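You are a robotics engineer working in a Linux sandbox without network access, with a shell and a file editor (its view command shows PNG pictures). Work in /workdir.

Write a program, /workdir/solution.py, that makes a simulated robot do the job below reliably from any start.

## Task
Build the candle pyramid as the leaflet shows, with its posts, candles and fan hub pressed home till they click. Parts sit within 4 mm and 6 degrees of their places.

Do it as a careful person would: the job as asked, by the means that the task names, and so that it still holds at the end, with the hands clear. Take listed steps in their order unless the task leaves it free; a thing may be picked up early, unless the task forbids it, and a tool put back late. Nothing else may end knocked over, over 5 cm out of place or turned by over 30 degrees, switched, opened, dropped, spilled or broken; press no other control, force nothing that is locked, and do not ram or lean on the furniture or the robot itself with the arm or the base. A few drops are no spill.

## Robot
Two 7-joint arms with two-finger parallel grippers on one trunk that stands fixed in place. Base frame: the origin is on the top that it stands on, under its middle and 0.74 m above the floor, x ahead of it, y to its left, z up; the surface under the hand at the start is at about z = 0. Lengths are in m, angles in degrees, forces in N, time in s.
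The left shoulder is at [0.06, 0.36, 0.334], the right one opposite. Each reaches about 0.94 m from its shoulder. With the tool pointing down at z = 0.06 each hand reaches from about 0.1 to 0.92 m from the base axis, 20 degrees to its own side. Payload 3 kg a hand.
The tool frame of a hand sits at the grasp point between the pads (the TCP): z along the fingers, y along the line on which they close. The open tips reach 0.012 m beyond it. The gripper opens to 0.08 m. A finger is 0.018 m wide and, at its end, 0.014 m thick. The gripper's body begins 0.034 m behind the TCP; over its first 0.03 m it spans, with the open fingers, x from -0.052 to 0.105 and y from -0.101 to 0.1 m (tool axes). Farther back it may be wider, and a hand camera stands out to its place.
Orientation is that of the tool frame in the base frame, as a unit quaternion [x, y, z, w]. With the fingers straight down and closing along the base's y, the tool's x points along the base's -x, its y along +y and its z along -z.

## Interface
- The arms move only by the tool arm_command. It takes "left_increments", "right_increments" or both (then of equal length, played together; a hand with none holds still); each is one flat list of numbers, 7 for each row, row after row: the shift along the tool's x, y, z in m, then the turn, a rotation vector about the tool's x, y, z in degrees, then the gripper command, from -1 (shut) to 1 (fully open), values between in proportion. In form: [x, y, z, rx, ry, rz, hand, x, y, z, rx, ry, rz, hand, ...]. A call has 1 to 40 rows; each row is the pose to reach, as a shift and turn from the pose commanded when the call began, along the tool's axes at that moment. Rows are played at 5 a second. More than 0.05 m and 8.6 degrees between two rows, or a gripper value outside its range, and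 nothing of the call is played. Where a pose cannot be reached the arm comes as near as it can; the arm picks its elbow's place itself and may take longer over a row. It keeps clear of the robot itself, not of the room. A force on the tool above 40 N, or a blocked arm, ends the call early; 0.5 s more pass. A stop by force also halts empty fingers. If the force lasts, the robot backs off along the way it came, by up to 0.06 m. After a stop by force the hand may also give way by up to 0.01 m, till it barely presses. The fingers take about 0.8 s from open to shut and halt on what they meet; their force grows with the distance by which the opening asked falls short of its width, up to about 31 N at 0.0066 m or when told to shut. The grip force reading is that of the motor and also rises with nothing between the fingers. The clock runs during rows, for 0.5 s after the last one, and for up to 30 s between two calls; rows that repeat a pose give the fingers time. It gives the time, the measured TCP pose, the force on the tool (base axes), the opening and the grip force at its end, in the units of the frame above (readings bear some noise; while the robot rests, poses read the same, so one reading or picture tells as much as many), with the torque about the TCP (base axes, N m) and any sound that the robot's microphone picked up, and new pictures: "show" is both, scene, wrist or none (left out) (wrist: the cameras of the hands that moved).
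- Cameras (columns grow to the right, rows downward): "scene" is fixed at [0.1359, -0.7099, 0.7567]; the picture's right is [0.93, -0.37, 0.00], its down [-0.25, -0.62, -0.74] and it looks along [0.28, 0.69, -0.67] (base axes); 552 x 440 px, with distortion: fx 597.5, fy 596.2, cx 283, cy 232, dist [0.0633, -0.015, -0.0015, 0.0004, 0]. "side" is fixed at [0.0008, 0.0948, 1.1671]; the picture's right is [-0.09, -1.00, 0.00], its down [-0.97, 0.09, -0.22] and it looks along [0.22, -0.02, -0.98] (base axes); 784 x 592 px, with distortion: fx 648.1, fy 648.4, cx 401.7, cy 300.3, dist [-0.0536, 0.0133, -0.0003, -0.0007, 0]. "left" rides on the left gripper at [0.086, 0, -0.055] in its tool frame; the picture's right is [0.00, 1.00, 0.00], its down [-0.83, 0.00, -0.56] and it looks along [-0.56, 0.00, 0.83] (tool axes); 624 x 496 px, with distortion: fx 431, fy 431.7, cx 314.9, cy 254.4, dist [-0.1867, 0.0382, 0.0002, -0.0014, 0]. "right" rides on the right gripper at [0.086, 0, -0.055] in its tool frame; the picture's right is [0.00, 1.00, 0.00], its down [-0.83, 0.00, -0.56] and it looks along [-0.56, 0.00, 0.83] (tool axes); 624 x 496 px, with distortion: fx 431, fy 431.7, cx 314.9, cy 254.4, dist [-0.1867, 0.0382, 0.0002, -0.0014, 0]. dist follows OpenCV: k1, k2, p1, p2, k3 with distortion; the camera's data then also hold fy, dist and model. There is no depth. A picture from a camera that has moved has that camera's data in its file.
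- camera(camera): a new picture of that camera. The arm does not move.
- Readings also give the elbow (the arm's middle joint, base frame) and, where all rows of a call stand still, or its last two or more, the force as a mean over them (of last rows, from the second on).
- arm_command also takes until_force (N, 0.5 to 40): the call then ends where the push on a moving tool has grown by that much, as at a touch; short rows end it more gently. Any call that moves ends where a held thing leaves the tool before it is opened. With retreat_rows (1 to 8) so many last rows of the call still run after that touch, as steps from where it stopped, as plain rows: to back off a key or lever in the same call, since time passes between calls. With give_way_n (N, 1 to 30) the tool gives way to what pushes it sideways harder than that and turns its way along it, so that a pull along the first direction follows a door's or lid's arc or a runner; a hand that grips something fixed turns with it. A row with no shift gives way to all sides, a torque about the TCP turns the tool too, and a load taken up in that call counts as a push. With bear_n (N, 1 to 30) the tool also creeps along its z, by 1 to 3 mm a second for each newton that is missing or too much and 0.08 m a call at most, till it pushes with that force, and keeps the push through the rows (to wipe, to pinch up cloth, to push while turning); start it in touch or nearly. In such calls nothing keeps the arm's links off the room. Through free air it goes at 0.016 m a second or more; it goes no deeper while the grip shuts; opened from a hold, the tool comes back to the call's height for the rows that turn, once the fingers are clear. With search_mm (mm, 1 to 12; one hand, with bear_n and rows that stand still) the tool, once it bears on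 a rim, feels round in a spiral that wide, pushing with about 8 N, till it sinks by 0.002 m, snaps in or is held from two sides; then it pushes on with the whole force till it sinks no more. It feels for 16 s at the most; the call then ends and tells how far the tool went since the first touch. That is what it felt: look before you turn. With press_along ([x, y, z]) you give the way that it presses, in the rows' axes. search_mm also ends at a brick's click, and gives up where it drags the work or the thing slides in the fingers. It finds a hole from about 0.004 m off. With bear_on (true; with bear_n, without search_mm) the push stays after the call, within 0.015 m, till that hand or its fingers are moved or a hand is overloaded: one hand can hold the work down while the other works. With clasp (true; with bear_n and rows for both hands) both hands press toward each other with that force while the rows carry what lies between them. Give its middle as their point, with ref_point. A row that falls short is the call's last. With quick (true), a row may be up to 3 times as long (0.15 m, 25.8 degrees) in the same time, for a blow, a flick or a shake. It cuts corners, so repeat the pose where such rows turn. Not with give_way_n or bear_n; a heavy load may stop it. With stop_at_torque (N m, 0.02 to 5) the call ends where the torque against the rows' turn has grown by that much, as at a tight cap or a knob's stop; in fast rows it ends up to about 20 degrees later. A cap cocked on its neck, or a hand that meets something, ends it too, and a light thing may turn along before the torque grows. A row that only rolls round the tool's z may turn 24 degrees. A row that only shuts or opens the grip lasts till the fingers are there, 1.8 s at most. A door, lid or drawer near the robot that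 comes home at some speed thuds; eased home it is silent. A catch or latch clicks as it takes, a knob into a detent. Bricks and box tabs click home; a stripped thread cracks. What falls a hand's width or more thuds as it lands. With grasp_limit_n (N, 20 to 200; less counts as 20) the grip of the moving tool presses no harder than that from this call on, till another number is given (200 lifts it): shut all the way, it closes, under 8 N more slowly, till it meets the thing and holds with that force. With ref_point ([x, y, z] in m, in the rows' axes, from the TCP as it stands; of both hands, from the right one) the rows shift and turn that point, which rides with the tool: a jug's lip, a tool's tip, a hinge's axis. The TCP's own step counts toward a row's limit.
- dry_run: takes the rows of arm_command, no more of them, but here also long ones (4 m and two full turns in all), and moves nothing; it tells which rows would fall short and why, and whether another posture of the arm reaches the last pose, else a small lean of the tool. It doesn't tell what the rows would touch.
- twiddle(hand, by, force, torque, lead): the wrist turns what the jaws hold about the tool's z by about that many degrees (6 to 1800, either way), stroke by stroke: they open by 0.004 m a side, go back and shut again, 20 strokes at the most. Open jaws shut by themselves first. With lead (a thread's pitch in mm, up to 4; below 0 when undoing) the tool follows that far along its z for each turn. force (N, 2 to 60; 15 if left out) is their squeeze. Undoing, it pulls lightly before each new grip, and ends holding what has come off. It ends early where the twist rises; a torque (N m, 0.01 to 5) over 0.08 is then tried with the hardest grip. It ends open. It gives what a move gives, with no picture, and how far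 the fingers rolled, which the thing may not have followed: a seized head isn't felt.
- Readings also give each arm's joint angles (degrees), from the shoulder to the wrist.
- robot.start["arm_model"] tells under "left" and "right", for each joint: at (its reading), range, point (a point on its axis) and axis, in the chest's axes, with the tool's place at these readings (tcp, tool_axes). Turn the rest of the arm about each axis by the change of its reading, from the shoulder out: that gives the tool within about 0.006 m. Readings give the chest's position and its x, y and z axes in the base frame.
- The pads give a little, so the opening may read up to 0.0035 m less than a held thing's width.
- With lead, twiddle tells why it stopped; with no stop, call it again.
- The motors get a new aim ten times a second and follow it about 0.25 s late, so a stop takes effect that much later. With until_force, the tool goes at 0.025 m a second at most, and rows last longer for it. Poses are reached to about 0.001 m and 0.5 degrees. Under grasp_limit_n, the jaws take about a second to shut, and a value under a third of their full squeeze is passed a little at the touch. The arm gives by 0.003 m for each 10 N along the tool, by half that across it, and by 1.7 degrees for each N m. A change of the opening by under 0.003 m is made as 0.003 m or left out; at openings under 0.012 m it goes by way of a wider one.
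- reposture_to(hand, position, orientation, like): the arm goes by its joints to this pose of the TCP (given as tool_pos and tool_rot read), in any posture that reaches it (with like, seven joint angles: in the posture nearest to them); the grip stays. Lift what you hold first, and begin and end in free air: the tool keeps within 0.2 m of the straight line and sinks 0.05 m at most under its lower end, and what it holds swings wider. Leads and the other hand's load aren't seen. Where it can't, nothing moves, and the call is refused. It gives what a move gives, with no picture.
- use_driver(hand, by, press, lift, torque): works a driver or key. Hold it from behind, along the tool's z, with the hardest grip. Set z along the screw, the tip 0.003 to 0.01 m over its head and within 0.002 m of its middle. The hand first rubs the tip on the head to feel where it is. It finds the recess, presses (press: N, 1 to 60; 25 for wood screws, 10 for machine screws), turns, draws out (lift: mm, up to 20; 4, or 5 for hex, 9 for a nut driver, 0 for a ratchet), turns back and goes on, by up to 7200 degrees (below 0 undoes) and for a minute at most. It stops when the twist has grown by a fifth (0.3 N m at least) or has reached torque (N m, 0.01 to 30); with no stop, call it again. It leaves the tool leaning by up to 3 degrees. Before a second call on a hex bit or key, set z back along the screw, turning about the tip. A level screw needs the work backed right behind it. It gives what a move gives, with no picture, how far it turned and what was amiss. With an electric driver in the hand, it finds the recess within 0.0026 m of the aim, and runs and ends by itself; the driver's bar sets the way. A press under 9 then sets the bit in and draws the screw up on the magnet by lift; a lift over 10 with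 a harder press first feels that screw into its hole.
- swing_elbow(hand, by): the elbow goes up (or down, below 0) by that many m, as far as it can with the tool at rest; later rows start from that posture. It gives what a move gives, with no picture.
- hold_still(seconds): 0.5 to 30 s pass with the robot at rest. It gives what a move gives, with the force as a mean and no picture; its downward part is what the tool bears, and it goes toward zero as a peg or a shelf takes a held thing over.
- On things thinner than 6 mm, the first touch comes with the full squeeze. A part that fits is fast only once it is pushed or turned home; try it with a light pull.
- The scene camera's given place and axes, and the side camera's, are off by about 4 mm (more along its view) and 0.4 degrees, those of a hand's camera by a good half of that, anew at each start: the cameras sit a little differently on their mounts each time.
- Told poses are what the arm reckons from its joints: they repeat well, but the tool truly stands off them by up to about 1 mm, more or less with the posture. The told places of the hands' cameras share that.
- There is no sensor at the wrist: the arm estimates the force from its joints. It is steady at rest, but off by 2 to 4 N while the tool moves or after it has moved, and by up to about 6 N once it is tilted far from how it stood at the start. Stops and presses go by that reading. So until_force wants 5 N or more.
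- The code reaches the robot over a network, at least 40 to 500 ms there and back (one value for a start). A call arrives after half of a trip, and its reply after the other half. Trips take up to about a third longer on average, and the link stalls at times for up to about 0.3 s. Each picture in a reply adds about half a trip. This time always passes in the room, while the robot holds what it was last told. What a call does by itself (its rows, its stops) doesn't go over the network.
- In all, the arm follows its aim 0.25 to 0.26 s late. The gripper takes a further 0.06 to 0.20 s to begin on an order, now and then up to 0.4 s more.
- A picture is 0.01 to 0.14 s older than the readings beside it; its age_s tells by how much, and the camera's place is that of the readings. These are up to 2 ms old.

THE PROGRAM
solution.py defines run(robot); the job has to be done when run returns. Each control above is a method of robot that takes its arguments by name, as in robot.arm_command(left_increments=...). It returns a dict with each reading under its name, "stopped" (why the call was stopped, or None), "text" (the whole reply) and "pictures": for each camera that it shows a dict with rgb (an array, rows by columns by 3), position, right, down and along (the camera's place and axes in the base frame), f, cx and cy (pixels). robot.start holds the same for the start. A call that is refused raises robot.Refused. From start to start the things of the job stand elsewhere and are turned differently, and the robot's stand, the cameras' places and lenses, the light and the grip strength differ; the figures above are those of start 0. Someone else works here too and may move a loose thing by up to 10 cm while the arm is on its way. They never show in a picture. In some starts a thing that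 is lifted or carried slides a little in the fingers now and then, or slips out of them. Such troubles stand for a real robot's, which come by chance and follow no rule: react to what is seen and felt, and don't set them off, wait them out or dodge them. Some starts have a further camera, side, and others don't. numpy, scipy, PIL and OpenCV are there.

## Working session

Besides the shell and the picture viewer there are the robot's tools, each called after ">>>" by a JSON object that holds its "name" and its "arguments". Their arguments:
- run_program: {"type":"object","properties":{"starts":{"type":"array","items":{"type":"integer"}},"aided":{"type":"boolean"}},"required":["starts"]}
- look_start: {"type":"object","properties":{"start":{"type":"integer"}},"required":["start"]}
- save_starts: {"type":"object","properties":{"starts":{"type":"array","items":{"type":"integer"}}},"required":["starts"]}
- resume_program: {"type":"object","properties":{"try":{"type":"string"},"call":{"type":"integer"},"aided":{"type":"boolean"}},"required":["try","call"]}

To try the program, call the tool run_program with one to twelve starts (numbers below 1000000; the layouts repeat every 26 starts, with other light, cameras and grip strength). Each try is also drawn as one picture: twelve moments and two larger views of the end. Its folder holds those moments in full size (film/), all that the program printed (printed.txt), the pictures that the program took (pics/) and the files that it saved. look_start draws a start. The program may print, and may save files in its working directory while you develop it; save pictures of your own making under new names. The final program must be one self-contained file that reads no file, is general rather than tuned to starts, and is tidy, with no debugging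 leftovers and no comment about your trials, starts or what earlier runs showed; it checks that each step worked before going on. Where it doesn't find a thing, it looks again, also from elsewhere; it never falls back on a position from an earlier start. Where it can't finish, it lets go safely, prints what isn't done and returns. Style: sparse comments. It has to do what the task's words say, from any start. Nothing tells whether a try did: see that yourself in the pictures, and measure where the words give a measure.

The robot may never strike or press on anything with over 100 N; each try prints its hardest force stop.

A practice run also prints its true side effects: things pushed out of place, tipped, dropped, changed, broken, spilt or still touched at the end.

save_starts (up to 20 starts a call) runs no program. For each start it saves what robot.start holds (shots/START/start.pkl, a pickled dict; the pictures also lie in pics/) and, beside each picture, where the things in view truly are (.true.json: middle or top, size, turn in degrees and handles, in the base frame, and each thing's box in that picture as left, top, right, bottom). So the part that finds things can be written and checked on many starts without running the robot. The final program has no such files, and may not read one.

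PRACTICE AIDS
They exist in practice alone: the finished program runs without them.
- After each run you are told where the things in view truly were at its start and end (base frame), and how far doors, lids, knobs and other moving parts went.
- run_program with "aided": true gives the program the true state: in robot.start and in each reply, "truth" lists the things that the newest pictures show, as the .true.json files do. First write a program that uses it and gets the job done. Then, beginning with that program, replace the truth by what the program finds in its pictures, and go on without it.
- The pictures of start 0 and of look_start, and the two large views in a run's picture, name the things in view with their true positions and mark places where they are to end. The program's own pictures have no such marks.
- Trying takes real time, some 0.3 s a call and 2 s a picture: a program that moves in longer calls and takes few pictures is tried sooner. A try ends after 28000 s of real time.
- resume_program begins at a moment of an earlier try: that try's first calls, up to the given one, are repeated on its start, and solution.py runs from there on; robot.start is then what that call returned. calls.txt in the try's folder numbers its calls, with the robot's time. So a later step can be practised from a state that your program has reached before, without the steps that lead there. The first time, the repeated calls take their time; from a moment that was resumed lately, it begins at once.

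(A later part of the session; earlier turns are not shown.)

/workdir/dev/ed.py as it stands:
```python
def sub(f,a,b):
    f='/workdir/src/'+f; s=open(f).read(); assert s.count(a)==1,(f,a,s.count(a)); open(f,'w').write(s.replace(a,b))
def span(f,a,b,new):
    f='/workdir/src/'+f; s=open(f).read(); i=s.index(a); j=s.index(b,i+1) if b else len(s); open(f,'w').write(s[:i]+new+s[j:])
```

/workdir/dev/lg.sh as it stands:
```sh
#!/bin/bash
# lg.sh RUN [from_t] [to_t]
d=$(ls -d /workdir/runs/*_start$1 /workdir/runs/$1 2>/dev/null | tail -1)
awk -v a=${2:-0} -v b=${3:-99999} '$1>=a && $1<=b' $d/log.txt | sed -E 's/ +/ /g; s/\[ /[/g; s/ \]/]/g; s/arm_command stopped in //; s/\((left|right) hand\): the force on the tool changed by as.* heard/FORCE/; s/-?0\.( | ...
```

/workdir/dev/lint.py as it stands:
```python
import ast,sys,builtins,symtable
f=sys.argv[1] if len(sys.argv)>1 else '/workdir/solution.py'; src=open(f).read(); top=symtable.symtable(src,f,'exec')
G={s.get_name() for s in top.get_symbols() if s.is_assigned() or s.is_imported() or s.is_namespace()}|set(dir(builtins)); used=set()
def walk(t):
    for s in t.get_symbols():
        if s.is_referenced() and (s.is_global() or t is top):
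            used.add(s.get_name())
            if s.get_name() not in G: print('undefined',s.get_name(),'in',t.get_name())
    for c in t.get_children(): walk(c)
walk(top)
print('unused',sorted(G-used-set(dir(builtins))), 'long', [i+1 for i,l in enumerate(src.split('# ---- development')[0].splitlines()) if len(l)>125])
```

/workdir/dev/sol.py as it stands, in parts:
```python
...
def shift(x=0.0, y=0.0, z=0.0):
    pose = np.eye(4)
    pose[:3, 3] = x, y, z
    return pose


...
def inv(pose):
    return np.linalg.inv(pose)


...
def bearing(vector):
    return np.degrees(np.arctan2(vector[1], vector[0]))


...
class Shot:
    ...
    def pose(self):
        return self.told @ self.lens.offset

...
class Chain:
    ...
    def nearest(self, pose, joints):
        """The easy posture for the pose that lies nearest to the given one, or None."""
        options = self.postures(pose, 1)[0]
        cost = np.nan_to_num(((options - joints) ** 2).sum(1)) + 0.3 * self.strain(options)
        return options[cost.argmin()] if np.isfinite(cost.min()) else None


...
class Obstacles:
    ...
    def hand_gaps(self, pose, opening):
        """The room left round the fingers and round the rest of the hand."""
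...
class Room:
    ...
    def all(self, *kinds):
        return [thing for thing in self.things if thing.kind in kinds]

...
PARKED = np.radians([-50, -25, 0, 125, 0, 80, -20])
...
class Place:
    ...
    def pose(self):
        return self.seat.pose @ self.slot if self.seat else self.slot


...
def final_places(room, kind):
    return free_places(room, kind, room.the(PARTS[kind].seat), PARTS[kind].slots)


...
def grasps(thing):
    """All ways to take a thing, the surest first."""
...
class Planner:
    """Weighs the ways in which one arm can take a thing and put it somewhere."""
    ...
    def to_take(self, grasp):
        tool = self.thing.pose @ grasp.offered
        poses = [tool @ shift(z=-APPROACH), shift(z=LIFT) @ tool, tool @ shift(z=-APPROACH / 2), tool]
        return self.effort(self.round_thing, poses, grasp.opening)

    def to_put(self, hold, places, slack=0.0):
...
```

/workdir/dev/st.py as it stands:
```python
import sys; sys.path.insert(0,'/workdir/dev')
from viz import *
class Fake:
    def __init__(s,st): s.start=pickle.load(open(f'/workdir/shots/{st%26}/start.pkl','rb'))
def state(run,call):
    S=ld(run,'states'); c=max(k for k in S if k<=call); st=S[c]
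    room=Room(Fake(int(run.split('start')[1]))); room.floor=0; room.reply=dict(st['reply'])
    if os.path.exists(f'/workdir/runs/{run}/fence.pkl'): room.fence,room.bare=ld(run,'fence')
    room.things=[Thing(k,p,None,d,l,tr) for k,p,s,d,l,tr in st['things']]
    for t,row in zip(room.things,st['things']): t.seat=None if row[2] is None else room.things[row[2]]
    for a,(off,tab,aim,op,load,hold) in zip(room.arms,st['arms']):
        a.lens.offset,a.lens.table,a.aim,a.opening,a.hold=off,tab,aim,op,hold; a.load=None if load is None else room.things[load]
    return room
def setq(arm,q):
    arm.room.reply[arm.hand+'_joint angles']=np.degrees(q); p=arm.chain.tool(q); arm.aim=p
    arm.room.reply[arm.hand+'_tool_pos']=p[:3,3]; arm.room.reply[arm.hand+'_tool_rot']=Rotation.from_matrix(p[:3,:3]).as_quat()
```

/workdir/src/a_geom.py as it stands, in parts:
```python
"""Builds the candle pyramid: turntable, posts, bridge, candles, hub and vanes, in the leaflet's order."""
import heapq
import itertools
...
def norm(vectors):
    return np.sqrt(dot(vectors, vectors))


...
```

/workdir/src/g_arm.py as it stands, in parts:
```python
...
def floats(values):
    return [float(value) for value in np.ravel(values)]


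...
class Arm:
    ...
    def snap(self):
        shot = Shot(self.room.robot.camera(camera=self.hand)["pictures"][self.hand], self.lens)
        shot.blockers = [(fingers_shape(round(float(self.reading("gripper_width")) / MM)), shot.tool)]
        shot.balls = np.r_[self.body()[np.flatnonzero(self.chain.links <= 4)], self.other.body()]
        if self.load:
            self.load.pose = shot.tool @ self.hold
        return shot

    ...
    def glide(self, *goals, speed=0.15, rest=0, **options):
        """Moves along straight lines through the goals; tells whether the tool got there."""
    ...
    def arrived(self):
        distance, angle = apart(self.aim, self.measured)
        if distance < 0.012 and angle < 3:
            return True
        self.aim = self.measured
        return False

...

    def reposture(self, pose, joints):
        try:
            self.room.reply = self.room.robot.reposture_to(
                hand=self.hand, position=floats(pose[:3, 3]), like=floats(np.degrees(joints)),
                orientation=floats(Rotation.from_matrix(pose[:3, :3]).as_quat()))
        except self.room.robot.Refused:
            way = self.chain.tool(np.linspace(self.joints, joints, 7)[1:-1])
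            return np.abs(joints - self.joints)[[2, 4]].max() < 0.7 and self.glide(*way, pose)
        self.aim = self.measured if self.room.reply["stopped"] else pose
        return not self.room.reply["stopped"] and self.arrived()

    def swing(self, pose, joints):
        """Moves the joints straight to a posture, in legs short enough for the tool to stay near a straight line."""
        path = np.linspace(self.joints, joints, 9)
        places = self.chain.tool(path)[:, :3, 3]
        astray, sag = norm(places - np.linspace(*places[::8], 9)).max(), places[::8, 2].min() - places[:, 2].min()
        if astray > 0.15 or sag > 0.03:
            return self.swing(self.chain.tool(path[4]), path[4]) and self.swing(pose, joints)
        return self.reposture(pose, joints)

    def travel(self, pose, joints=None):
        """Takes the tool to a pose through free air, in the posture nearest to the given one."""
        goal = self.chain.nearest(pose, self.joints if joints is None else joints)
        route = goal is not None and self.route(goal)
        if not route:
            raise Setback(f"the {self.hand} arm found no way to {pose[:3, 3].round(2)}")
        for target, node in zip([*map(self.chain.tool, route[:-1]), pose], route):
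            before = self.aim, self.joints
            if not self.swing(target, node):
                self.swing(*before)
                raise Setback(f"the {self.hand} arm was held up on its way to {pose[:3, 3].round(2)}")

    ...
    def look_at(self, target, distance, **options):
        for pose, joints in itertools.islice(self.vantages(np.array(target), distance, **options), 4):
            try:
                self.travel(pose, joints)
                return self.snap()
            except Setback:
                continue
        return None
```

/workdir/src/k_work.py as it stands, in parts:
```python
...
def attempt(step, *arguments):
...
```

>>> {"name": "resume_program", "arguments": {"try": "017_start80", "call": 393, "aided": true}}

```text
start 80: the program ran to its end; ended at 949 s after 17 calls; force stops 0; side effects: cp vane4 is still touched; picture: runs/019_start80/film.png
truly, at the start (base frame, m): pyramid base middle [0.387, -0.003, 0.011], turned -90.0 degrees; tree turntable middle [0.463, 0.256, 0.09], turned -92.0 degrees; three-armed bridge middle [0.359, 0.375, 0.011], turned 3.0 degrees; fan vane middle [0.168, -0.061, 0.008], turned -147.0 degrees; fan vane middle [0.385, -0.213, 0.03], turned 90.0 degrees; fan vane middle [0.455, -0.213, 0.03], turned 90.0 degrees; fan vane middle [0.54, -0.247, 0.008], turned 106.0 degrees; fan vane middle [0.345, -0.365, 0.008], turned 68.0 degrees; fan vane middle [0.465, -0.34, 0.02], turned 79.0 degrees; turned post middle [0.281, 0.244, 0.085], turned -89.0 degrees; turned post middle [0.282, 0.194, 0.085], turned -89.0 degrees; turned post middle [0.283, 0.144, 0.085], turned -89.0 degrees; candle middle [0.231, 0.243, 0.049], turned -89.0 degrees; candle middle [0.232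, 0.193, 0.049], turned -89.0 degrees; candle middle [0.233, 0.143, 0.049], turned -89.0 degrees; fan hub middle [0.22, -0.186, 0.027], turned -129.0 degrees
truly, at the end (base frame, m): pyramid base middle [0.386, -0.001, 0.011], turned -90.0 degrees; tree turntable middle [0.386, -0.001, 0.104], turned 151.0 degrees; three-armed bridge middle [0.379, 0.011, 0.158], turned 30.0 degrees; fan vane middle [0.168, -0.061, 0.008], turned -147.0 degrees; fan vane middle [0.35, 0.055, 0.211], turned 122.0 degrees; fan vane middle [0.418, 0.058, 0.211], turned 62.0 degrees; fan vane middle [0.355, -0.061, 0.211], turned -118.0 degrees; fan vane middle [0.497, -0.129, 0.191], turned -143.0 degrees; fan vane middle [0.422, -0.058, 0.211], turned -58.0 degrees; turned post middle [0.446, -0.001, 0.085], turned 91.0 degrees; turned post middle [0.356, 0.05, 0.085], turned 1.0 degrees; turned post middle [0.357, -0.054, 0.085], turned -180.0 degrees; candle middle [0.427, 0.07, 0.049], turned 31.0 degrees; candle middle [0.428, -0.072, 0.049], turned -89.0 degrees; candle middle [0.304, -0.002, 0.049], turned -149.0 degrees; fan hub middle [0.386, -0.001, 0.217], turned -58.0 degrees
[ 19.9   4.6  -4.  156.8 137.9 -21.9 -13.3] [ 327.4 -395.6  116.8] [ 68.1  10.6 169.4]
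j2 tilt 34 ok  [ 20.   5.  -4. 157. 138. -22. -13.] [ 20. -25.  -4. 157. 138. -22. -13.] -> [ 22. -26.  -5. 157. 136. -22. -12.] None 2.2
  back ok  [ 22. -26.  -5. 157. 136. -22. -12.] [ 20.   5.  -4. 157. 138. -22. -13.] -> [ 23.   5.  -7. 156. 139. -22. -14.] None 2.0
j3 tilt 17 ok  [ 23.   5.  -7. 156. 139. -22. -14.] [ 20.   5. -34. 157. 138. -22. -13.] -> [ 17.   4. -31. 157. 136. -22. -11.] None 2.2
  back ok  [ 17.   4. -31. 157. 136. -22. -11.] [ 20.   5.  -4. 157. 138. -22. -13.] -> [ 21.   5.  -5. 157. 138. -22. -13.] None 2.2
j4 tilt 35 ok  [ 21.   5.  -5. 157. 138. -22. -13.] [ 20.   5.  -4. 127. 138. -22. -13.] -> [ 18.   5.  -2. 127. 138. -22. -13.] None 2.3
  back ok  [ 18.   5.  -2. 127. 138. -22. -13.] [ 20.   5.  -4. 157. 138. -22. -13.] -> [ 17.   4.  -1. 157. 136. -22. -12.] None 2.1
j5 tilt 24 ok  [ 17.   4.  -1. 157. 136. -22. -12.] [ 20.   5.  -4. 157. 108. -22. -13.] -> [ 19.   5.  -3. 157. 108. -22. -13.] None 1.8
  back ok  [ 19.   5.  -3. 157. 108. -22. -13.] [ 20.   5.  -4. 157. 138. -22. -13.] -> [ 16.   4.  -0. 157. 137. -22. -13.] None 2.4
[ 512.  -121.1  260.8] [133.7  -6.3 142.1]
 REF [ 16.   4.  -0. 157. 137. -22. -13.] [ 33.  -7.  -1. 146.  72.  12.  13.] 0.4
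nolike REF [ 16.   4.  -0. 157. 137. -22. -13.] [ 33.  -7.  -1. 146.  72.  12.  13.] 0.7
step ok  [ 16.   4.  -0. 157. 137. -22. -13.] [ 23.   2.  -3. 154. 121. -13.  -7.] -> [ 20.   2.   0. 154. 122. -14.  -8.] None 1.6
step ok  [ 20.   2.   0. 154. 122. -14.  -8.] [ 27.  -1.  -2. 152. 105.  -5.  -0.] -> [ 22.  -1.   2. 151. 106.  -5.  -1.] None 1.6
step ok  [ 22.  -1.   2. 151. 106.  -5.  -1.] [ 30.  -4.  -2. 149.  88.   4.   7.] -> [ 24.  -4.   4. 149.  88.   4.   7.] None 1.5
step ok  [ 24.  -4.   4. 149.  88.   4.   7.] [ 33.  -7.  -1. 146.  72.  12.  13.] -> [ 34.  -7.  -2. 146.  73.  12.  13.] None 1.5
  back REF [ 34.  -7.  -2. 146.  73.  12.  13.] [ 20.   5.  -4. 157. 138. -22. -13.] 0.5
[ 520.9 -114.   218.9] [-143.5   32.6  166.4]
 ok  [ 34.  -7.  -2. 146.  73.  12.  13.] [ 28.   0.   2. 143.  71.  18. -76.] -> [ 33.   0.  -3. 143.  70.  18. -75.] None 4.2
  back REF [ 33.   0.  -3. 143.  70.  18. -75.] [ 20.   5.  -4. 157. 138. -22. -13.] 0.4
```

```bash
cd /workdir/dev && cat > t2.py <<'EOF'
from st import *
room=state('017_start78',197); th=[t for t in room.all('candle') if not t.done][0]; pl=final_places(room,'candle')
for arm in room.arms:
    P=Planner(arm,th); seen=set()
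    for g in grasps(th):
        G=g.shut; e=Rotation.from_matrix(G[:3,:3]).as_euler('ZYX',degrees=True).round()
        if g.opening<.025 or abs(G[2,3]-.061)>.002 or abs(e[1])>50: continue
        t,q=P.to_take(g); p=P.to_put(inv(G),pl)
        if np.isfinite(t) and (e[1],round(t)) not in seen and t<3:
            seen.add((e[1],round(t))); print(arm.hand,e,'%.1f take %.1f put %.1f'%(g.cost,t,p.cost),None if p.joints is None else np.degrees(p.joints).round())
arm=room.arms[0]; P=Planner(arm,th); g=grasps(th)[0]
for p in pl:
    tool=p.pose@g.shut; print(round(bearing(tool[:3,0])),[np.round(np.array(P.round_place.hand_gaps(shift(z=h)@tool,.013))*1000).tolist() for h in (0,.03,.08,.135)],np.degrees(arm.chain.nearest(tool,PARKED)).round() if arm.chain.nearest(tool,PARKED) is not None else None)
EOF
python t2.py
```

```text
left [-120.  -30. -180.] 1.8 take 2.2 put inf None
left [ -90.  -30. -180.] 1.8 take 1.0 put inf None
left [ 30.  30. 180.] 1.8 take 2.5 put 15.0 [ -3. -84.  67. 164.  59.  61.  15.]
left [ 60.  30. 180.] 1.8 take 2.3 put 15.0 [ -3. -84.  67. 164.  59.  61.  15.]
left [-120.  -45. -180.] 2.3 take 1.4 put 2.8 [  11.  -40.   33.  156. -149.  -17.   -9.]
left [ -90.  -45. -180.] 2.3 take 0.5 put 2.8 [  11.  -40.   33.  156. -149.  -17.   -9.]
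left [-60. -45. 180.] 2.3 take 1.5 put 2.8 [  11.  -40.   33.  156. -149.  -17.   -9.]
left [120.  45. 180.] 2.3 take 1.8 put 3.4 [  10.  -41.   33.  157. -146.  -17. -193.]
left [-150.  -45. -180.] 3.3 take 3.0 put 2.8 [  11.  -41.   33.  156. -149.  -17.   -9.]
left [150.  45. 180.] 3.3 take 1.5 put 3.4 [  10.  -42.   33.  157. -146.  -17. -193.]
right [180. -30. 180.] 1.8 take 1.3 put inf None
right [-120.  -30. -180.] 1.8 take 1.8 put inf None
right [ -0.  30. 180.] 1.8 take 1.0 put 33.1 [134. -14. -62. 134. -53.  54. 103.]
right [ 30.  30. 180.] 1.8 take 1.9 put 33.1 [134. -14. -62. 134. -53.  54. 103.]
right [-150.  -45. -180.] 2.3 take 1.0 put 13.0 [  1.  31.  87. 120. -67.  97. -41.]
right [-120.  -45. -180.] 2.3 take 2.1 put 13.0 [  1.  31.  87. 120. -67.  97. -41.]
-148 [[25.0, -14.0], [25.0, -14.0], [25.0, 25.0], [25.0, 25.0]] [ 21.   6.  23. 164. -13.  10.  89.]
-133 [[25.0, -21.0], [25.0, -21.0], [25.0, 25.0], [25.0, 25.0]] [ 26.   6.  19. 164. -11.  10. 102.]
-118 [[25.0, -21.0], [25.0, -20.0], [25.0, 16.0], [25.0, 25.0]] [ 34.   6.  12. 164.  -6.  10. 114.]
-103 [[23.0, -21.0], [25.0, -20.0], [25.0, -2.0], [25.0, 25.0]] [ 12.  29.  46. 136. 135. -30.  -9.]
-88 [[20.0, -21.0], [25.0, -21.0], [25.0, -18.0], [25.0, 25.0]] [ -36.   25.   68.  158.  -65.   26. -175.]
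-73 [[22.0, -21.0], [25.0, -20.0], [25.0, -2.0], [25.0, 25.0]] [ -34.   24.   68.  159.  -63.   25. -161.]
-58 [[20.0, -21.0], [25.0, -20.0], [25.0, 16.0], [25.0, 25.0]] [ -32.   21.   66.  159.  -60.   22. -148.]
-43 [[24.0, -21.0], [25.0, -21.0], [25.0, 25.0], [25.0, 25.0]] [ -30.   19.   64.  160.  -57.   21. -135.]
-28 [[25.0, -14.0], [25.0, -14.0], [25.0, 16.0], [25.0, 25.0]] [ -27.   18.   62.  160.  -54.   19. -122.]
-13 [[25.0, -12.0], [25.0, -14.0], [25.0, -3.0], [25.0, 25.0]] [ -24.   15.   59.  161.  -50.   17. -110.]
2 [[25.0, -12.0], [25.0, -17.0], [25.0, -6.0], [25.0, 25.0]] [-21.  14.  58. 161. -47.  16. -97.]
17 [[25.0, -12.0], [25.0, -15.0], [25.0, -3.0], [25.0, 25.0]] [-17.  13.  55. 161. -43.  15. -85.]
32 [[25.0, -14.0], [25.0, -14.0], [25.0, 17.0], [25.0, 25.0]] [-13.  11.  51. 162. -39.  14. -73.]
47 [[25.0, -21.0], [25.0, -21.0], [25.0, 25.0], [25.0, 25.0]] [ -9.  10.  48. 162. -34.  13. -61.]
62 [[25.0, -21.0], [25.0, -20.0], [25.0, 16.0], [25.0, 25.0]] [ -6.   9.  45. 163. -32.  12. -48.]
77 [[23.0, -21.0], [25.0, -20.0], [25.0, -2.0], [25.0, 25.0]] [ -2.   9.  43. 163. -29.  12. -35.]
92 [[20.0, -21.0], [25.0, -21.0], [25.0, -18.0], [25.0, 25.0]] [  1.   8.  40. 163. -26.  12. -22.]
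107 [[22.0, -21.0], [25.0, -20.0], [25.0, -2.0], [25.0, 25.0]] [  3.   8.  38. 163. -25.  11.  -8.]
122 [[20.0, -21.0], [25.0, -20.0], [25.0, 16.0], [25.0, 25.0]] [  7.   7.  35. 163. -22.  11.   5.]
137 [[24.0, -21.0], [25.0, -21.0], [25.0, 25.0], [25.0, 25.0]] [  9.   7.  33. 164. -20.  11.  19.]
152 [[25.0, -14.0], [25.0, -14.0], [25.0, 25.0], [25.0, 25.0]] [ 12.   7.  31. 164. -19.  11.  33.]
167 [[25.0, 4.0], [25.0, 4.0], [25.0, 25.0], [25.0, 25.0]] [ 14.   7.  29. 164. -18.  11.  47.]
-178 [[25.0, 7.0], [25.0, 6.0], [25.0, 25.0], [25.0, 25.0]] [ 16.   7.  28. 164. -16.  11.  61.]
-163 [[25.0, 4.0], [25.0, 4.0], [25.0, 25.0], [25.0, 25.0]] [ 18.   6.  26. 164. -15.  11.  75.]
```

```bash
cd /workdir && dev/lg.sh 78 555 | grep -v REFUSED | cut -c1-175 | tail -22;  dev/lg.sh 88 545 | grep -v REFUSED | cut -c1-175 | tail -22
```

```text
 581.9 c236 snap 63 l res [0.3 0 -0.2 0.1 -0.1 -0.1] q [10 -3 0 154 -1 69 -1]
 581.9 c236 f70 check_seat rack [63] q0.65 d [-0.1 0.3 0.4 0 0 0] -> [343.3 326.2 1.6] [-86.5 0 0]
 581.9 c236 f71 check_fitted candle [63] q0.81 d [-0.1 0.2 0.1 -0.5 -0.5 0] -> [293.6 323.2 11.6] [-101.5 -0.5 -0.5]
 581.9 c236 take TAKE candle left cost 6.6 grasp [0 2.6 59.5] [-90 -60 -180] open 26 to base
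 603.4 c239 snap 64 l res [-0.8 0.2 -0.3 0.3 -0.3 -0.1] q [10 22 0 134 -1 84 -1]
 603.4 c239 f72 still_there rack [64] q0.73 d [0.4 0.7 -0.3 0.1 -0.1 0] -> [344. 325.8 1.3] [-86.6 -0.1 0.1]
 603.4 c239 f73 still_there candle [64] q0.77 d [-0.2 -0.1 0 0.3 0.2 0] -> [294.3 323. 11.2] [-101.6 -0.4 0]
 614.9 c244 snap 65 l res [-0.7 0.2 -0.1 0.2 -0.1 -0.1] q [10 13 0 144 -1 82 -1]
 614.9 c244 f74 hold candle [65] q0.73 d [0.4 -1.8 1.5 -1. -0.2 0.1] -> pad [1.6 -0.2 3.] pitch -59.0 roll -0.2 w 13.2
 614.9 c244 put PUT candle cost 3.7 [294.7 99.7 9.4] [61.6 0.1 -0.1]
 621.4 c247 SETBACK the left arm was held up on its way to [0.3 0.1 0.3]
 621.4 c247 put PUT candle cost 3.8 [294.7 99.7 9.4] [76.6 0.1 0]
 627.4 c250 SETBACK the left arm was held up on its way to [0.3 0.1 0.3]
 627.4 c250 put PUT candle cost 4.4 [294.7 99.7 9.4] [61.6 0.1 -0.1]
 633.4 c253 SETBACK the left arm was held up on its way to [0.3 0.1 0.3]
 633.4 c253 put PUT candle cost 4.5 [294.7 99.7 9.4] [76.6 0.1 0]
 639.5 c256 SETBACK the left arm was held up on its way to [0.3 0.1 0.3]
 639.5 c256 put PUT candle cost 0.1 [345.2 547.5 1.1] [-101.5 -1. -1.]
 641.1 c258 snap 66 l res [-0.8 1. 0 0.3 -0.1 -0.2] q [-7 22 -11 131 -22 83 -17]
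 641.1 c258 f75 hold candle [66] q0.74 d [0 -12. 0.2 -9.1 0 0] -> pad [2.6 -0.2 5.6] pitch -49.9 roll -0.2 w 13.0
 641.1 c258 SETBACK the candle slid in the fingers
 646.8 c261 END cpu 155 ['t', 'b', 'c', 'c', 'p', 'p', 'p']
 550.9 c231 SETBACK the right arm was held up on its way to [0.3 0 0.3]
 550.9 c231 put PUT candle cost 5.1 [266.2 4.1 10.5] [166. 0.1 -0.1]
 552.2 c233 SETBACK the right arm was held up on its way to [0.3 0 0.3]
 552.2 c233 put PUT candle cost 5.6 [266.2 4.1 10.5] [151. 0.1 -0.1]
 560.4 c236 SETBACK the right arm was held up on its way to [0.3 0 0.3]
 560.4 c236 put PUT candle cost 5.8 [266.2 4.1 10.5] [166. 0.1 -0.1]
 561.6 c238 SETBACK the right arm was held up on its way to [0.3 0 0.3]
 561.6 c238 put PUT candle cost 0.1 [352.3 -502.3 1.9] [-60.2 -5. 7.8]
 567.2 c241 snap 61 r res [0.4 -0.5 0.2 0.2 0 0] q [-13 10 -6 142 -14 71 -9]
 567.2 c241 f66 hold candle [61] q0.81 d [-0.4 -0.7 -0.8 0.3 -0.1 0] -> pad [-0.8 -0.3 2.4] pitch -54.2 roll 0.3 w 13.0
 571.8 c244 snap 62 r res [0.3 -0.2 0.2 0 -0.1 -0.2] q [-13 18 -6 141 -14 64 -8]
 571.8 c244 f67 hold candle [62] q0.81 d [-0.1 -0.3 -0.2 -0.2 0.1 0] -> pad [-0.9 -0.3 2.5] pitch -53.9 roll 0.3 w 13.0
 571.8 c245 ! row 5 FORCE None F [0.5, 0.2, 1.9] z 0.063
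 574.7 c245 off [0.5 0.5 1.3 0 -0.2 0.1] F [0.5 0.2 1.9] w 13.0
 577.9 c247 SETBACK the candle was laid down, since it could not be fitted as it was held
 582.1 c249 END cpu 120 ['t', 'b', 'c', 'c', 'p', 'p', 'p']
```

```bash
cd /workdir/dev && python - <<'EOF'
from ed import *
span('g_arm.py','    def reposture(self','    def travel(self','''    def reposture(self, pose, joints):
        self.room.reply = self.room.robot.reposture_to(
            hand=self.hand, position=floats(pose[:3, 3]), like=floats(np.degrees(joints)),
            orientation=floats(Rotation.from_matrix(pose[:3, :3]).as_quat()))
        self.aim = self.measured if self.room.reply["stopped"] else pose
        return not self.room.reply["stopped"] and self.arrived()

    def swing(self, pose, joints, splits=3):
        """Moves the joints straight to a posture, in legs short enough for the tool to stay near a straight line."""
        path = np.linspace(self.joints, joints, 9)
        way = self.chain.tool(path)
        places = way[:, :3, 3]
        astray, sag = norm(places - np.linspace(*places[::8], 9)).max(), places[::8, 2].min() - places[:, 2].min()
        if astray < 0.15 and sag < 0.03:
            with contextlib.suppress(self.room.robot.Refused):
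                return self.reposture(pose, joints)
        if splits:
            return self.swing(way[4], path[4], splits - 1) and self.swing(pose, joints, splits - 1)
        return self.glide(way[4], pose)

''')
sub('a_geom.py','import heapq','import contextlib\nimport heapq')
sub('g_arm.py','''            try:
                self.travel(pose, joints)
                return self.snap()
            except Setback:
                continue
''','''            with contextlib.suppress(Setback):
                self.travel(pose, joints)
                return self.snap()
''')
sub('k_work.py','''    for arm in room.arms:
        if arm.load:
            attempt(lay_down, arm)
    for arm in room.arms:
        attempt(arm.park)
''','''    for arm in room.arms * 4:
        attempt(lay_down if arm.load else Arm.park, arm)
''')
EOF
cd .. && python build.py dev/hooks.py && python dev/lint.py
```

```text
unused ['_NAMES', 'traceback'] long [1314]
```

>>> {"name": "run_program", "arguments": {"starts": [78,80,88,82,94,101]}}

```text
start 78: the program ran to its end; ended at 801 s after 377 calls; force stops 0; side effects: none; picture: runs/020_start78/film.png
truly, at the start (base frame, m): pyramid base middle [0.377, 0.103, 0.011], turned -88.0 degrees; tree turntable middle [0.13, 0.09, 0.1], turned -61.0 degrees; three-armed bridge middle [0.418, 0.522, 0.011], turned 29.0 degrees; fan vane middle [0.165, -0.053, 0.008], turned 82.0 degrees; fan vane middle [0.358, -0.075, 0.008], turned -129.0 degrees; fan vane middle [0.478, -0.222, 0.008], turned 15.0 degrees; fan vane middle [0.228, -0.268, 0.008], turned 174.0 degrees; fan vane middle [0.549, -0.072, 0.008], turned -23.0 degrees; fan vane middle [0.473, -0.31, 0.008], turned 36.0 degrees; turned post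 middle [0.341, 0.376, 0.085], turned -87.0 degrees; turned post middle [0.344, 0.326, 0.085], turned -87.0 degrees; turned post middle [0.347, 0.276, 0.085], turned -87.0 degrees; candle middle [0.291, 0.373, 0.049], turned -87.0 degrees; candle middle [0.294, 0.323, 0.049], turned -87.0 degrees; candle middle [0.297, 0.273, 0.049], turned -87.0 degrees; fan hub middle [0.254, -0.081, 0.027], turned -69.0 degrees
truly, at the end (base frame, m): pyramid base middle [0.378, 0.102, 0.011], turned -89.0 degrees; tree turntable middle [0.377, 0.102, 0.104], turned -119.0 degrees; three-armed bridge middle [0.393, 0.103, 0.158], turned -89.0 degrees; fan vane middle [0.165, -0.053, 0.008], turned 82.0 degrees; fan vane middle [0.358, -0.075, 0.008], turned -129.0 degrees; fan vane middle [0.478, -0.222, 0.008], turned 15.0 degrees; fan vane middle [0.228, -0.268, 0.008], turned 174.0 degrees; fan vane middle [0.549, -0.072, 0.008], turned -23.0 degrees; fan vane middle [0.473, -0.31, 0.008], turned 36.0 degrees; turned post middle [0.348, 0.05, 0.085], turned -121.0 degrees; turned post middle [0.347, 0.154, 0.085], turned -119.0 degrees; turned post middle [0.438, 0.103, 0.085], turned -130.0 degrees; candle middle [0.382, 0.549, 0.007], turned -86.0 degrees; candle middle [0.42, 0.032, 0.049], turned -74.0 degrees; candle middle [0.417, 0.174, 0.049], turned 2.0 degrees; fan hub middle [0.254, -0.081, 0.027], turned -69.0 degrees
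Setback: the candle slid in the fingers.
Setback: the candle slid in the fingers.
Setback: the candle did not go in.
Setback: the candle did not go in.
Setback: the candle slid in the fingers.
Setback: the candle slid in the fingers.
Setback: the candle slid in the fingers.
Setback: the candle did not go in.
Setback: the candle did not go in.
Setback: the candle did not go in.
Setback: the candle was laid down, since it could not be fitted as it was held.
Not fitted: candle, hub, vane, vane, vane, vane, vane, vane.

start 80: the program ran to its end; ended at 1233 s after 571 calls; force stops 0; side effects: none; picture: runs/020_start80/film.png
truly, at the start (base frame, m): pyramid base middle [0.387, -0.003, 0.011], turned -90.0 degrees; tree turntable middle [0.463, 0.256, 0.09], turned -92.0 degrees; three-armed bridge middle [0.359, 0.375, 0.011], turned 3.0 degrees; fan vane middle [0.168, -0.061, 0.008], turned -147.0 degrees; fan vane middle [0.385, -0.213, 0.03], turned 90.0 degrees; fan vane middle [0.455, -0.213, 0.03], turned 90.0 degrees; fan vane middle [0.54, -0.247, 0.008], turned 106.0 degrees; fan vane middle [0.345, -0.365, 0.008], turned 68.0 degrees; fan vane middle [0.465, -0.34, 0.02], turned 79.0 degrees; turned post middle [0.281, 0.244, 0.085], turned -89.0 degrees; turned post middle [0.282, 0.194, 0.085], turned -89.0 degrees; turned post middle [0.283, 0.144, 0.085], turned -89.0 degrees; candle middle [0.231, 0.243, 0.049], turned -89.0 degrees; candle middle [0.232, 0.193, 0.049], turned -89.0 degrees; candle middle [0.233, 0.143, 0.049], turned -89.0 degrees; fan hub middle [0.22, -0.186, 0.027], turned -129.0 degrees
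truly, at the end (base frame, m): pyramid base middle [0.387, -0.002, 0.011], turned -89.0 degrees; tree turntable middle [0.387, -0.002, 0.104], turned -124.0 degrees; three-armed bridge middle [0.379, -0.016, 0.158], turned 151.0 degrees; fan vane middle [0.392, 0.065, 0.211], turned 86.0 degrees; fan vane middle [0.331, 0.035, 0.211], turned 146.0 degrees; fan vane middle [0.382, -0.07, 0.211], turned -94.0 degrees; fan vane middle [0.326, -0.032, 0.211], turned -154.0 degrees; fan vane middle [0.443, -0.04, 0.211], turned -34.0 degrees; fan vane middle [0.447, 0.026, 0.211], turned 26.0 degrees; turned post middle [0.447, -0.001, 0.085], turned 91.0 degrees; turned post middle [0.356, 0.049, 0.085], turned 2.0 degrees; turned post middle [0.357, -0.055, 0.085], turned -179.0 degrees; candle middle [0.427, 0.07, 0.049], turned 31.0 degrees; candle middle [0.429, -0.072, 0.049], turned -89.0 degrees; candle middle [0.305, -0.003, 0.049], turned -149.0 degrees; fan hub middle [0.387, -0.003, 0.217], turned -94.0 degrees
Setback: the vane did not go in.
Setback: the vane did not go in.
Setback: the vane did not go in.
Setback: the vane did not go in.
Setback: the vane did not go in.
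Setback: the vane did not go in.
The pyramid is built.

start 88: the program ran to its end; ended at 1032 s after 514 calls; force stops 0; side effects: none; picture: runs/020_start88/film.png
truly, at the start (base frame, m): pyramid base middle [0.349, 0.006, 0.011], turned -89.0 degrees; tree turntable middle [0.474, 0.249, 0.09], turned -138.0 degrees; three-armed bridge middle [0.305, 0.48, 0.011], turned 25.0 degrees; fan vane middle [0.516, -0.422, 0.008], turned -113.0 degrees; fan vane middle [0.383, -0.171, 0.008], turned 34.0 degrees; fan vane middle [0.54, -0.225, 0.008], turned 146.0 degrees; fan vane middle [0.145, 0.022, 0.008], turned 75.0 degrees; fan vane middle [0.271, -0.265, 0.021], turned -61.0 degrees; fan vane middle [0.266, -0.396, 0.008], turned -155.0 degrees; turned post middle [0.267, 0.309, 0.085], turned -90.0 degrees; turned post middle [0.267, 0.259, 0.085], turned -90.0 degrees; turned post middle [0.267, 0.209, 0.085], turned -90.0 degrees; candle middle [0.217, 0.309, 0.049], turned -90.0 degrees; candle middle [0.217, 0.259, 0.049], turned -90.0 degrees; candle middle [0.217, 0.209, 0.049], turned -90.0 degrees; fan hub middle [0.157, -0.226, 0.027], turned -117.0 degrees
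truly, at the end (base frame, m): pyramid base middle [0.348, 0.006, 0.011], turned -89.0 degrees; tree turntable middle [0.348, 0.006, 0.104], turned 121.0 degrees; three-armed bridge middle [0.341, 0.018, 0.158], turned 31.0 degrees; fan vane middle [0.349, -0.062, 0.21], turned -89.0 degrees; fan vane middle [0.289, 0.037, 0.211], turned 151.0 degrees; fan vane middle [0.291, -0.031, 0.211], turned -149.0 degrees; fan vane middle [0.138, -0.012, 0.008], turned 48.0 degrees; fan vane middle [0.347, 0.073, 0.211], turned 92.0 degrees; fan vane middle [0.407, -0.027, 0.211], turned -28.0 degrees; turned post middle [0.317, 0.058, 0.085], turned 3.0 degrees; turned post middle [0.319, -0.046, 0.085], turned 179.0 degrees; turned post middle [0.408, 0.007, 0.085], turned -58.0 degrees; candle middle [0.266, 0.005, 0.049], turned 155.0 degrees; candle middle [0.388, 0.078, 0.049], turned 16.0 degrees; candle middle [0.391, -0.064, 0.049], turned -118.0 degrees; fan hub middle [0.348, 0.005, 0.217], turned -28.0 degrees
Setback: the candle did not go in.
Setback: the candle did not go in.
Setback: the candle did not go in.
Setback: the candle did not go in.
Setback: the right arm found no way to [0.1 0.  0.1].
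Setback: the right arm found no way to [0.4 0.  0.3].
Setback: the right arm found no way to [0.4 0.  0.3].
Setback: the right arm found no way to [0.4 0.  0.3].
Setback: the right arm found no way to [0.4 0.  0.3].
Setback: the right arm found no way to [0.4 0.  0.3].
Setback: the right arm found no way to [0.4 0.  0.3].
Setback: the right arm found no way to [0.4 0.  0.3].
Setback: the right arm found no way to [0.4 0.  0.3].
Setback: the right arm found no way to [0.4 0.  0.3].
Setback: the right arm found no way to [ 0.5 -0.4  0.1].
Setback: the right arm found no way to [ 0.4 -0.5  0.1].
Setback: the right arm found no way to [ 0.4 -0.4  0.1].
Setback: the right arm found no way to [ 0.5 -0.4  0.1].
Not fitted: vane.

start 82: the program ran to its end; ended at 1068 s after 532 calls; force stops 2, the hardest at 40 N; side effects: none; picture: runs/020_start82/film.png
truly, at the start (base frame, m): pyramid base middle [0.448, 0.076, 0.011], turned 90.0 degrees; tree turntable middle [0.755, -0.098, 0.1], turned -72.0 degrees; three-armed bridge middle [0.53, -0.409, 0.011], turned -16.0 degrees; fan vane middle [0.669, 0.266, 0.008], turned -59.0 degrees; fan vane middle [0.418, 0.471, 0.008], turned 172.0 degrees; fan vane middle [0.341, 0.405, 0.008], turned -94.0 degrees; fan vane middle [0.624, 0.405, 0.008], turned 5.0 degrees; fan vane middle [0.451, 0.267, 0.008], turned 0.0 degrees; fan vane middle [0.292, 0.299, 0.008], turned 162.0 degrees; turned post middle [0.494, -0.25, 0.085], turned 101.0 degrees; turned post middle [0.484, -0.201, 0.085], turned 101.0 degrees; turned post middle [0.474, -0.152, 0.085], turned 101.0 degrees; candle middle [0.543, -0.24, 0.049], turned 101.0 degrees; candle middle [0.533, -0.191, 0.049], turned 101.0 degrees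; candle middle [0.523, -0.142, 0.049], turned 101.0 degrees; fan hub middle [0.718, 0.056, 0.027], turned -78.0 degrees
truly, at the end (base frame, m): pyramid base middle [0.448, 0.077, 0.011], turned 90.0 degrees; tree turntable middle [0.448, 0.077, 0.104], turned -29.0 degrees; three-armed bridge middle [0.433, 0.078, 0.158], turned 90.0 degrees; fan vane middle [0.416, 0.018, 0.211], turned -119.0 degrees; fan vane middle [0.414, 0.135, 0.211], turned 121.0 degrees; fan vane middle [0.516, 0.078, 0.211], turned 1.0 degrees; fan vane middle [0.381, 0.076, 0.211], turned -179.0 degrees; fan vane middle [0.483, 0.019, 0.211], turned -59.0 degrees; fan vane middle [0.481, 0.136, 0.211], turned 61.0 degrees; turned post middle [0.479, 0.025, 0.085], turned 90.0 degrees; turned post middle [0.478, 0.129, 0.085], turned 30.0 degrees; turned post middle [0.388, 0.077, 0.085], turned -30.0 degrees; candle middle [0.53, 0.077, 0.049], turned -120.0 degrees; candle middle [0.408, 0.006, 0.049], turned 14.0 degrees; candle middle [0.407, 0.148, 0.049], turned 120.0 degrees; fan hub middle [0.449, 0.077, 0.217], turned -119.0 degrees
Setback: the candle did not go in.
Setback: the candle did not go in.
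Setback: the candle did not go in.
Setback: the vane did not go in.
The pyramid is built.

start 94: the program ran to its end; ended at 779 s after 377 calls; force stops 0; side effects: none; picture: runs/020_start94/film.png
truly, at the start (base frame, m): pyramid base middle [0.363, 0.003, 0.011], turned -94.0 degrees; tree turntable middle [0.371, 0.383, 0.09], turned 101.0 degrees; three-armed bridge middle [0.304, 0.476, 0.011], turned 0.0 degrees; fan vane middle [0.229, -0.323, 0.008], turned 104.0 degrees; fan vane middle [0.452, -0.193, 0.008], turned -135.0 degrees; fan vane middle [0.541, -0.253, 0.008], turned 91.0 degrees; fan vane middle [0.249, -0.182, 0.008], turned 176.0 degrees; fan vane middle [0.338, -0.33, 0.008], turned 134.0 degrees; fan vane middle [0.48, -0.423, 0.008], turned 160.0 degrees; turned post middle [0.259, 0.296, 0.085], turned -106.0 degrees; turned post middle [0.246, 0.248, 0.085], turned -106.0 degrees; turned post middle [0.233, 0.2, 0.085], turned -106.0 degrees; candle middle [0.211, 0.31, 0.049], turned -106.0 degrees; candle middle [0.198, 0.261, 0.049], turned -106.0 degrees; candle middle [0.184, 0.213, 0.049], turned -106.0 degrees; fan hub middle [0.107, -0.082, 0.027], turned 66.0 degrees
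truly, at the end (base frame, m): pyramid base middle [0.363, 0.002, 0.011], turned -94.0 degrees; tree turntable middle [0.363, 0.002, 0.104], turned -124.0 degrees; three-armed bridge middle [0.357, 0.015, 0.158], turned 26.0 degrees; fan vane middle [0.229, -0.323, 0.008], turned 104.0 degrees; fan vane middle [0.452, -0.193, 0.008], turned -135.0 degrees; fan vane middle [0.541, -0.253, 0.008], turned 91.0 degrees; fan vane middle [0.249, -0.182, 0.008], turned 176.0 degrees; fan vane middle [0.338, -0.33, 0.008], turned 134.0 degrees; fan vane middle [0.48, -0.423, 0.008], turned 160.0 degrees; turned post middle [0.337, 0.056, 0.085], turned -34.0 degrees; turned post middle [0.329, -0.048, 0.085], turned 146.0 degrees; turned post middle [0.423, -0.003, 0.085], turned 65.0 degrees; candle middle [0.421, 0.139, 0.007], turned -17.0 degrees; candle middle [0.399, -0.072, 0.049], turned -109.0 degrees; candle middle [0.409, 0.07, 0.049], turned -19.0 degrees; fan hub middle [0.107, -0.082, 0.027], turned 66.0 degrees
Setback: the candle did not go in.
Setback: the candle slid in the fingers.
Setback: the candle did not go in.
Setback: the candle did not go in.
Setback: the candle slid in the fingers.
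Setback: the candle slid in the fingers.
Setback: the candle slid in the fingers.
Setback: the candle slid in the fingers.
Setback: the candle slid in the fingers.
Setback: the candle did not go in.
Setback: the candle was laid down, since it could not be fitted as it was held.
Not fitted: candle, hub, vane, vane, vane, vane, vane, vane.

start 101: the program ran to its end; ended at 2254 s after 1123 calls; force stops 1, the hardest at 40 N; side effects: none; picture: runs/020_start101/film.png
truly, at the start (base frame, m): pyramid base middle [0.381, -0.004, 0.011], turned -92.0 degrees; tree turntable middle [0.396, 0.258, 0.104], turned -70.0 degrees; three-armed bridge middle [0.454, 0.442, 0.011], turned 31.0 degrees; fan vane middle [0.144, -0.167, 0.008], turned 178.0 degrees; fan vane middle [0.373, -0.164, 0.008], turned -20.0 degrees; fan vane middle [0.52, -0.172, 0.008], turned 78.0 degrees; fan vane middle [0.261, -0.374, 0.02], turned 52.0 degrees; fan vane middle [0.177, -0.257, 0.008], turned -96.0 degrees; fan vane middle [0.451, -0.417, 0.008], turned 72.0 degrees; turned post middle [0.316, 0.307, 0.085], turned -90.0 degrees; turned post middle [0.316, 0.257, 0.085], turned -90.0 degrees; turned post middle [0.317, 0.207, 0.085], turned -90.0 degrees; candle middle [0.266, 0.307, 0.049], turned -90.0 degrees; candle middle [0.266, 0.257, 0.049], turned -90.0 degrees; candle middle [0.267, 0.207, 0.049], turned -90.0 degrees; fan hub middle [0.156, 0.102, 0.027], turned 93.0 degrees
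truly, at the end (base frame, m): pyramid base middle [0.382, -0.003, 0.011], turned -91.0 degrees; tree turntable middle [0.381, -0.003, 0.104], turned -34.0 degrees; three-armed bridge middle [0.396, -0.004, 0.158], turned -91.0 degrees; fan vane middle [0.144, -0.167, 0.008], turned 178.0 degrees; fan vane middle [0.407, 0.06, 0.036], turned -87.0 degrees; fan vane middle [0.324, 0.035, 0.21], turned 146.0 degrees; fan vane middle [0.261, -0.374, 0.02], turned 52.0 degrees; fan vane middle [0.177, -0.257, 0.008], turned -96.0 degrees; fan vane middle [0.32, -0.033, 0.21], turned -154.0 degrees; turned post middle [0.353, 0.049, 0.085], turned -31.0 degrees; turned post middle [0.442, -0.005, 0.085], turned 89.0 degrees; turned post middle [0.351, -0.055, 0.085], turned 179.0 degrees; candle middle [0.3, -0.001, 0.049], turned 88.0 degrees; candle middle [0.425, 0.067, 0.049], turned 59.0 degrees; candle middle [0.421, -0.075, 0.049], turned -31.0 degrees; fan hub middle [0.38, -0.003, 0.217], turned 26.0 degrees
Setback: the vane is not in its place.
Setback: the vane is nowhere to be seen.
Setback: the vane is nowhere to be seen.
Setback: the vane is nowhere to be seen.
Setback: the vane is nowhere to be seen.
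Setback: the vane is nowhere to be seen.
Setback: the vane is nowhere to be seen.
Setback: the vane is nowhere to be seen.
Setback: the vane is nowhere to be seen.
Setback: the vane is nowhere to be seen.
Not fitted: vane, vane, vane, vane.
```

```bash
cd /workdir; cat > dev/around.sh <<'EOF'
#!/bin/bash
# around.sh RUN PATTERN BEFORE AFTER [NTH]
dev/lg.sh $1 | grep -v " snap [0-9]" > /tmp/l.txt; n=$(grep -n "$2" /tmp/l.txt | sed -n "${5:-1}p" | cut -d: -f1); sed -n "$((n-$3)),$((n+$4))p" /tmp/l.txt | cut -c1-150
EOF
chmod +x dev/around.sh; dev/around.sh 78 "candle slid" 14 36
```

```text
 466.2 c195 f61 hold candle [58] q0.71 d [0.2 -0.1 0 -0.1 -0.3 0] -> pad [-1.8 -0.1 3.7] pitch 16.5 roll -0.1 w 13.2
 466.2 c195 f62 check_seat base [58] q0.52 d [-0.3 0.1 -0.4 -0.1 0 -0.1] -> [377. 101.8 -0.5] [31.2 0.1 -0.1]
 466.2 c196 ! row 12 FORCE None F [1.3, 1.1, 1.3] z 0.0726
 471.0 c196 off [-0.3 0.6 1.9 -0.1 0.2 -0.1] F [1.3 1.1 1.3] w 13.2
 471.0 c197 ! row 5 FORCE snap F [1.0, 1.2, -0.2] z 0.0715
 476.1 c200 f63 check_seat base [59] q0.58 d [-0.4 -0.2 0 -0.1 0 -0.3] -> [376.8 101.4 -0.4] [31. 0.1 -0.2]
 476.1 c200 f64 check_fitted candle [59] q0.69 d [-0.1 0 0.1 0 -0.3 0] -> [419. 31.3 9.9] [-74. -0.4 0]
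 476.1 c200 take TAKE candle left cost 5.7 grasp [0 2.1 60.1] [-90 -45. -180] open 26 to base
 497.5 c206 f65 still_there rack [60] q0.75 d [-1.8 0.8 0.5 0 0.1 -0.1] -> [343.4 326.5 0.8] [-86.6 0 -0.2]
 497.5 c206 f66 still_there candle [60] q0.79 d [0 0 0 0 0 0] -> [290.6 373.4 11.] [-86.6 0 -0.2]
 507.9 c211 f67 hold candle [61] q0.70 d [0.6 -0.5 -0.2 -0.5 -0.5 0.2] -> pad [-0.2 -0.1 3.1] pitch -44.5 roll -0.5 w 13.2
 507.9 c211 put PUT candle cost 3.0 [294.8 100.1 9.6] [61. 0.2 -0.1]
 511.9 c213 REFUSED reposture_to it found no way there; nothing moved [11.1 -40.2 30.7 156.9 -144.4 -17. -16.]
 516.1 c216 f68 hold candle [62] q0.71 d [-0.1 18.7 4. 16.4 0.2 -0.2] -> pad [-0.6 -0.1 0.3] pitch -60.9 roll -0.2 w 13.2
 516.1 c216 SETBACK the candle slid in the fingers
 517.9 c217 put PUT candle cost 3.9 [294.8 100.1 9.6] [76. 0.2 0]
 519.6 c219 f69 hold candle [63] q0.63 d [0.2 0.1 0.2 0.1 -0.1 0] -> pad [-0.5 -0.1 0.2] pitch -61.0 roll -0.4 w 13.2
 519.6 c219 f70 check_seat base [63] q0.56 d [2.3 0.6 0.7 0 -0.1 0] -> [378.5 103.1 0.3] [31. 0 -0.1]
 532.0 c223 f71 hold candle [64] q0.52 d [-0.1 -0.1 0.2 -0.1 0.1 -0.1] -> pad [-0.3 -0.1 0.1] pitch -60.8 roll -0.2 w 13.2
 532.0 c223 f72 check_seat base [64] q0.63 d [-0.7 0.2 -0.1 -0.1 0.1 -0.2] -> [377.8 102.9 0.2] [30.8 0.1 -0.2]
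 532.0 c224 ! row 6 FORCE None F [1.2, 2.1, 0.3] z 0.0811
 535.3 c224 off [0.1 -0.1 12.6 0.1 0 0] F [1.2 2.1 0.3] w 13.2
 536.3 c226 f73 hold candle [65] q0.51 d [-0.2 1. 0.2 0.8 0.2 0] -> pad [-0.2 -0.1 -0.1] pitch -61.6 roll -0.1 w 13.2
 536.3 c226 f74 check_seat base [65] q0.64 d [0.2 0.2 0 0 0 0] -> [377.9 103.1 0.2] [30.8 0.1 -0.2]
 536.3 c227 ! row 6 FORCE None F [0.9, 1.8, 0.5] z 0.0812
 539.2 c227 off [0.2 0.8 12.9 0 -0.3 0.1] F [0.9 1.8 0.5] w 13.2
 540.3 c229 f75 hold candle [66] q0.61 d [0 -0.9 -0.1 -0.7 0 0] -> pad [-0.2 -0.1 0] pitch -60.9 roll -0.0 w 13.2
 540.3 c229 f76 check_seat base [66] q0.64 d [-0.1 -0.1 0.3 0 0 0] -> [377.8 103. 0.5] [30.8 0.1 -0.2]
 540.3 c230 ! row 5 FORCE None F [0.1, 1.6, 0.6] z 0.0813
 543.3 c230 off [0 -0.7 12.7 0.1 0.1 0.1] F [0.1 1.6 0.6] w 13.2
 544.5 c232 f77 hold candle [67] q0.55 d [0.1 -0.1 0.1 -0.1 0 0] -> pad [-0.2 -0.1 0] pitch -60.8 roll -0.1 w 13.2
 544.5 c232 f78 check_seat base [67] q0.64 d [-0.1 0.1 -0.1 0 0 0] -> [377.7 103. 0.4] [30.8 0.1 -0.2]
 544.5 c233 ! row 6 FORCE None F [0.8, 2.1, 0.3] z 0.0812
 547.7 c233 off [0.3 0.1 12.7 -0.1 0 -0.4] F [0.8 2.1 0.3] w 13.2
 548.7 c235 f79 hold candle [68] q0.55 d [-0.1 -10.5 1. -8.9 0 0] -> pad [0.8 -0.1 1.2] pitch -51.9 roll -0.1 w 13.2
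 548.7 c235 SETBACK the candle slid in the fingers
 554.0 c236 put PUT candle cost 3.4 [295.7 101.9 10.3] [75.8 0.2 -0.1]
 555.4 c238 f80 hold candle [69] q0.73 d [0 0 -0.3 0 0 0] -> pad [0.6 -0.1 1.4] pitch -52.0 roll -0.1 w 13.2
 555.4 c238 f81 check_seat base [69] q0.54 d [0.7 -0.3 0.2 0.1 -0.1 0.2] -> [378.4 103.1 0.6] [31. 0 -0.1]
 567.5 c242 f82 hold candle [70] q0.72 d [0.1 0 0.3 0 -0.1 0] -> pad [0.9 -0.1 1.2] pitch -52.0 roll -0.2 w 13.2
 567.5 c242 f83 check_seat base [70] q0.63 d [-0.5 0.2 -0.2 -0.1 0.1 -0.2] -> [377.9 103. 0.4] [30.8 0.1 -0.2]
 567.5 c243 ! row 6 FORCE None F [0.6, 1.7, 0.5] z 0.0823
 570.9 c243 off [-0.4 0.3 13.9 0.1 -0.3 0.1] F [0.6 1.7 0.5] w 13.2
 571.9 c245 f84 hold candle [71] q0.68 d [0 0 0.1 0 0 0] -> pad [1. -0.1 1.2] pitch -52.0 roll -0.2 w 13.2
 571.9 c245 f85 check_seat base [71] q0.63 d [-0.1 -0.1 0.1 0 0 0] -> [377.9 102.9 0.4] [30.8 0.1 -0.2]
 571.9 c246 ! row 5 FORCE None F [1.8, 2.2, -1.6] z 0.0822
 574.9 c246 off [0.7 0.2 13.9 0 0.2 0.1] F [1.8 2.2 -1.6] w 13.2
 576.0 c248 f86 hold candle [72] q0.68 d [0.1 0 0 0 -0.1 0] -> pad [1. -0.1 1.2] pitch -52.0 roll -0.2 w 13.2
 576.0 c248 f87 check_seat base [72] q0.64 d [-0.2 0 -0.2 0 0 0] -> [377.7 102.8 0.2] [30.9 0.1 -0.2]
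 576.0 c249 ! row 6 FORCE None F [1.9, 2.0, -0.1] z 0.0822
 579.0 c249 off [-0.7 -1.4 14.1 0.1 0.1 -0.3] F [1.9 2. -0.1] w 13.2
```

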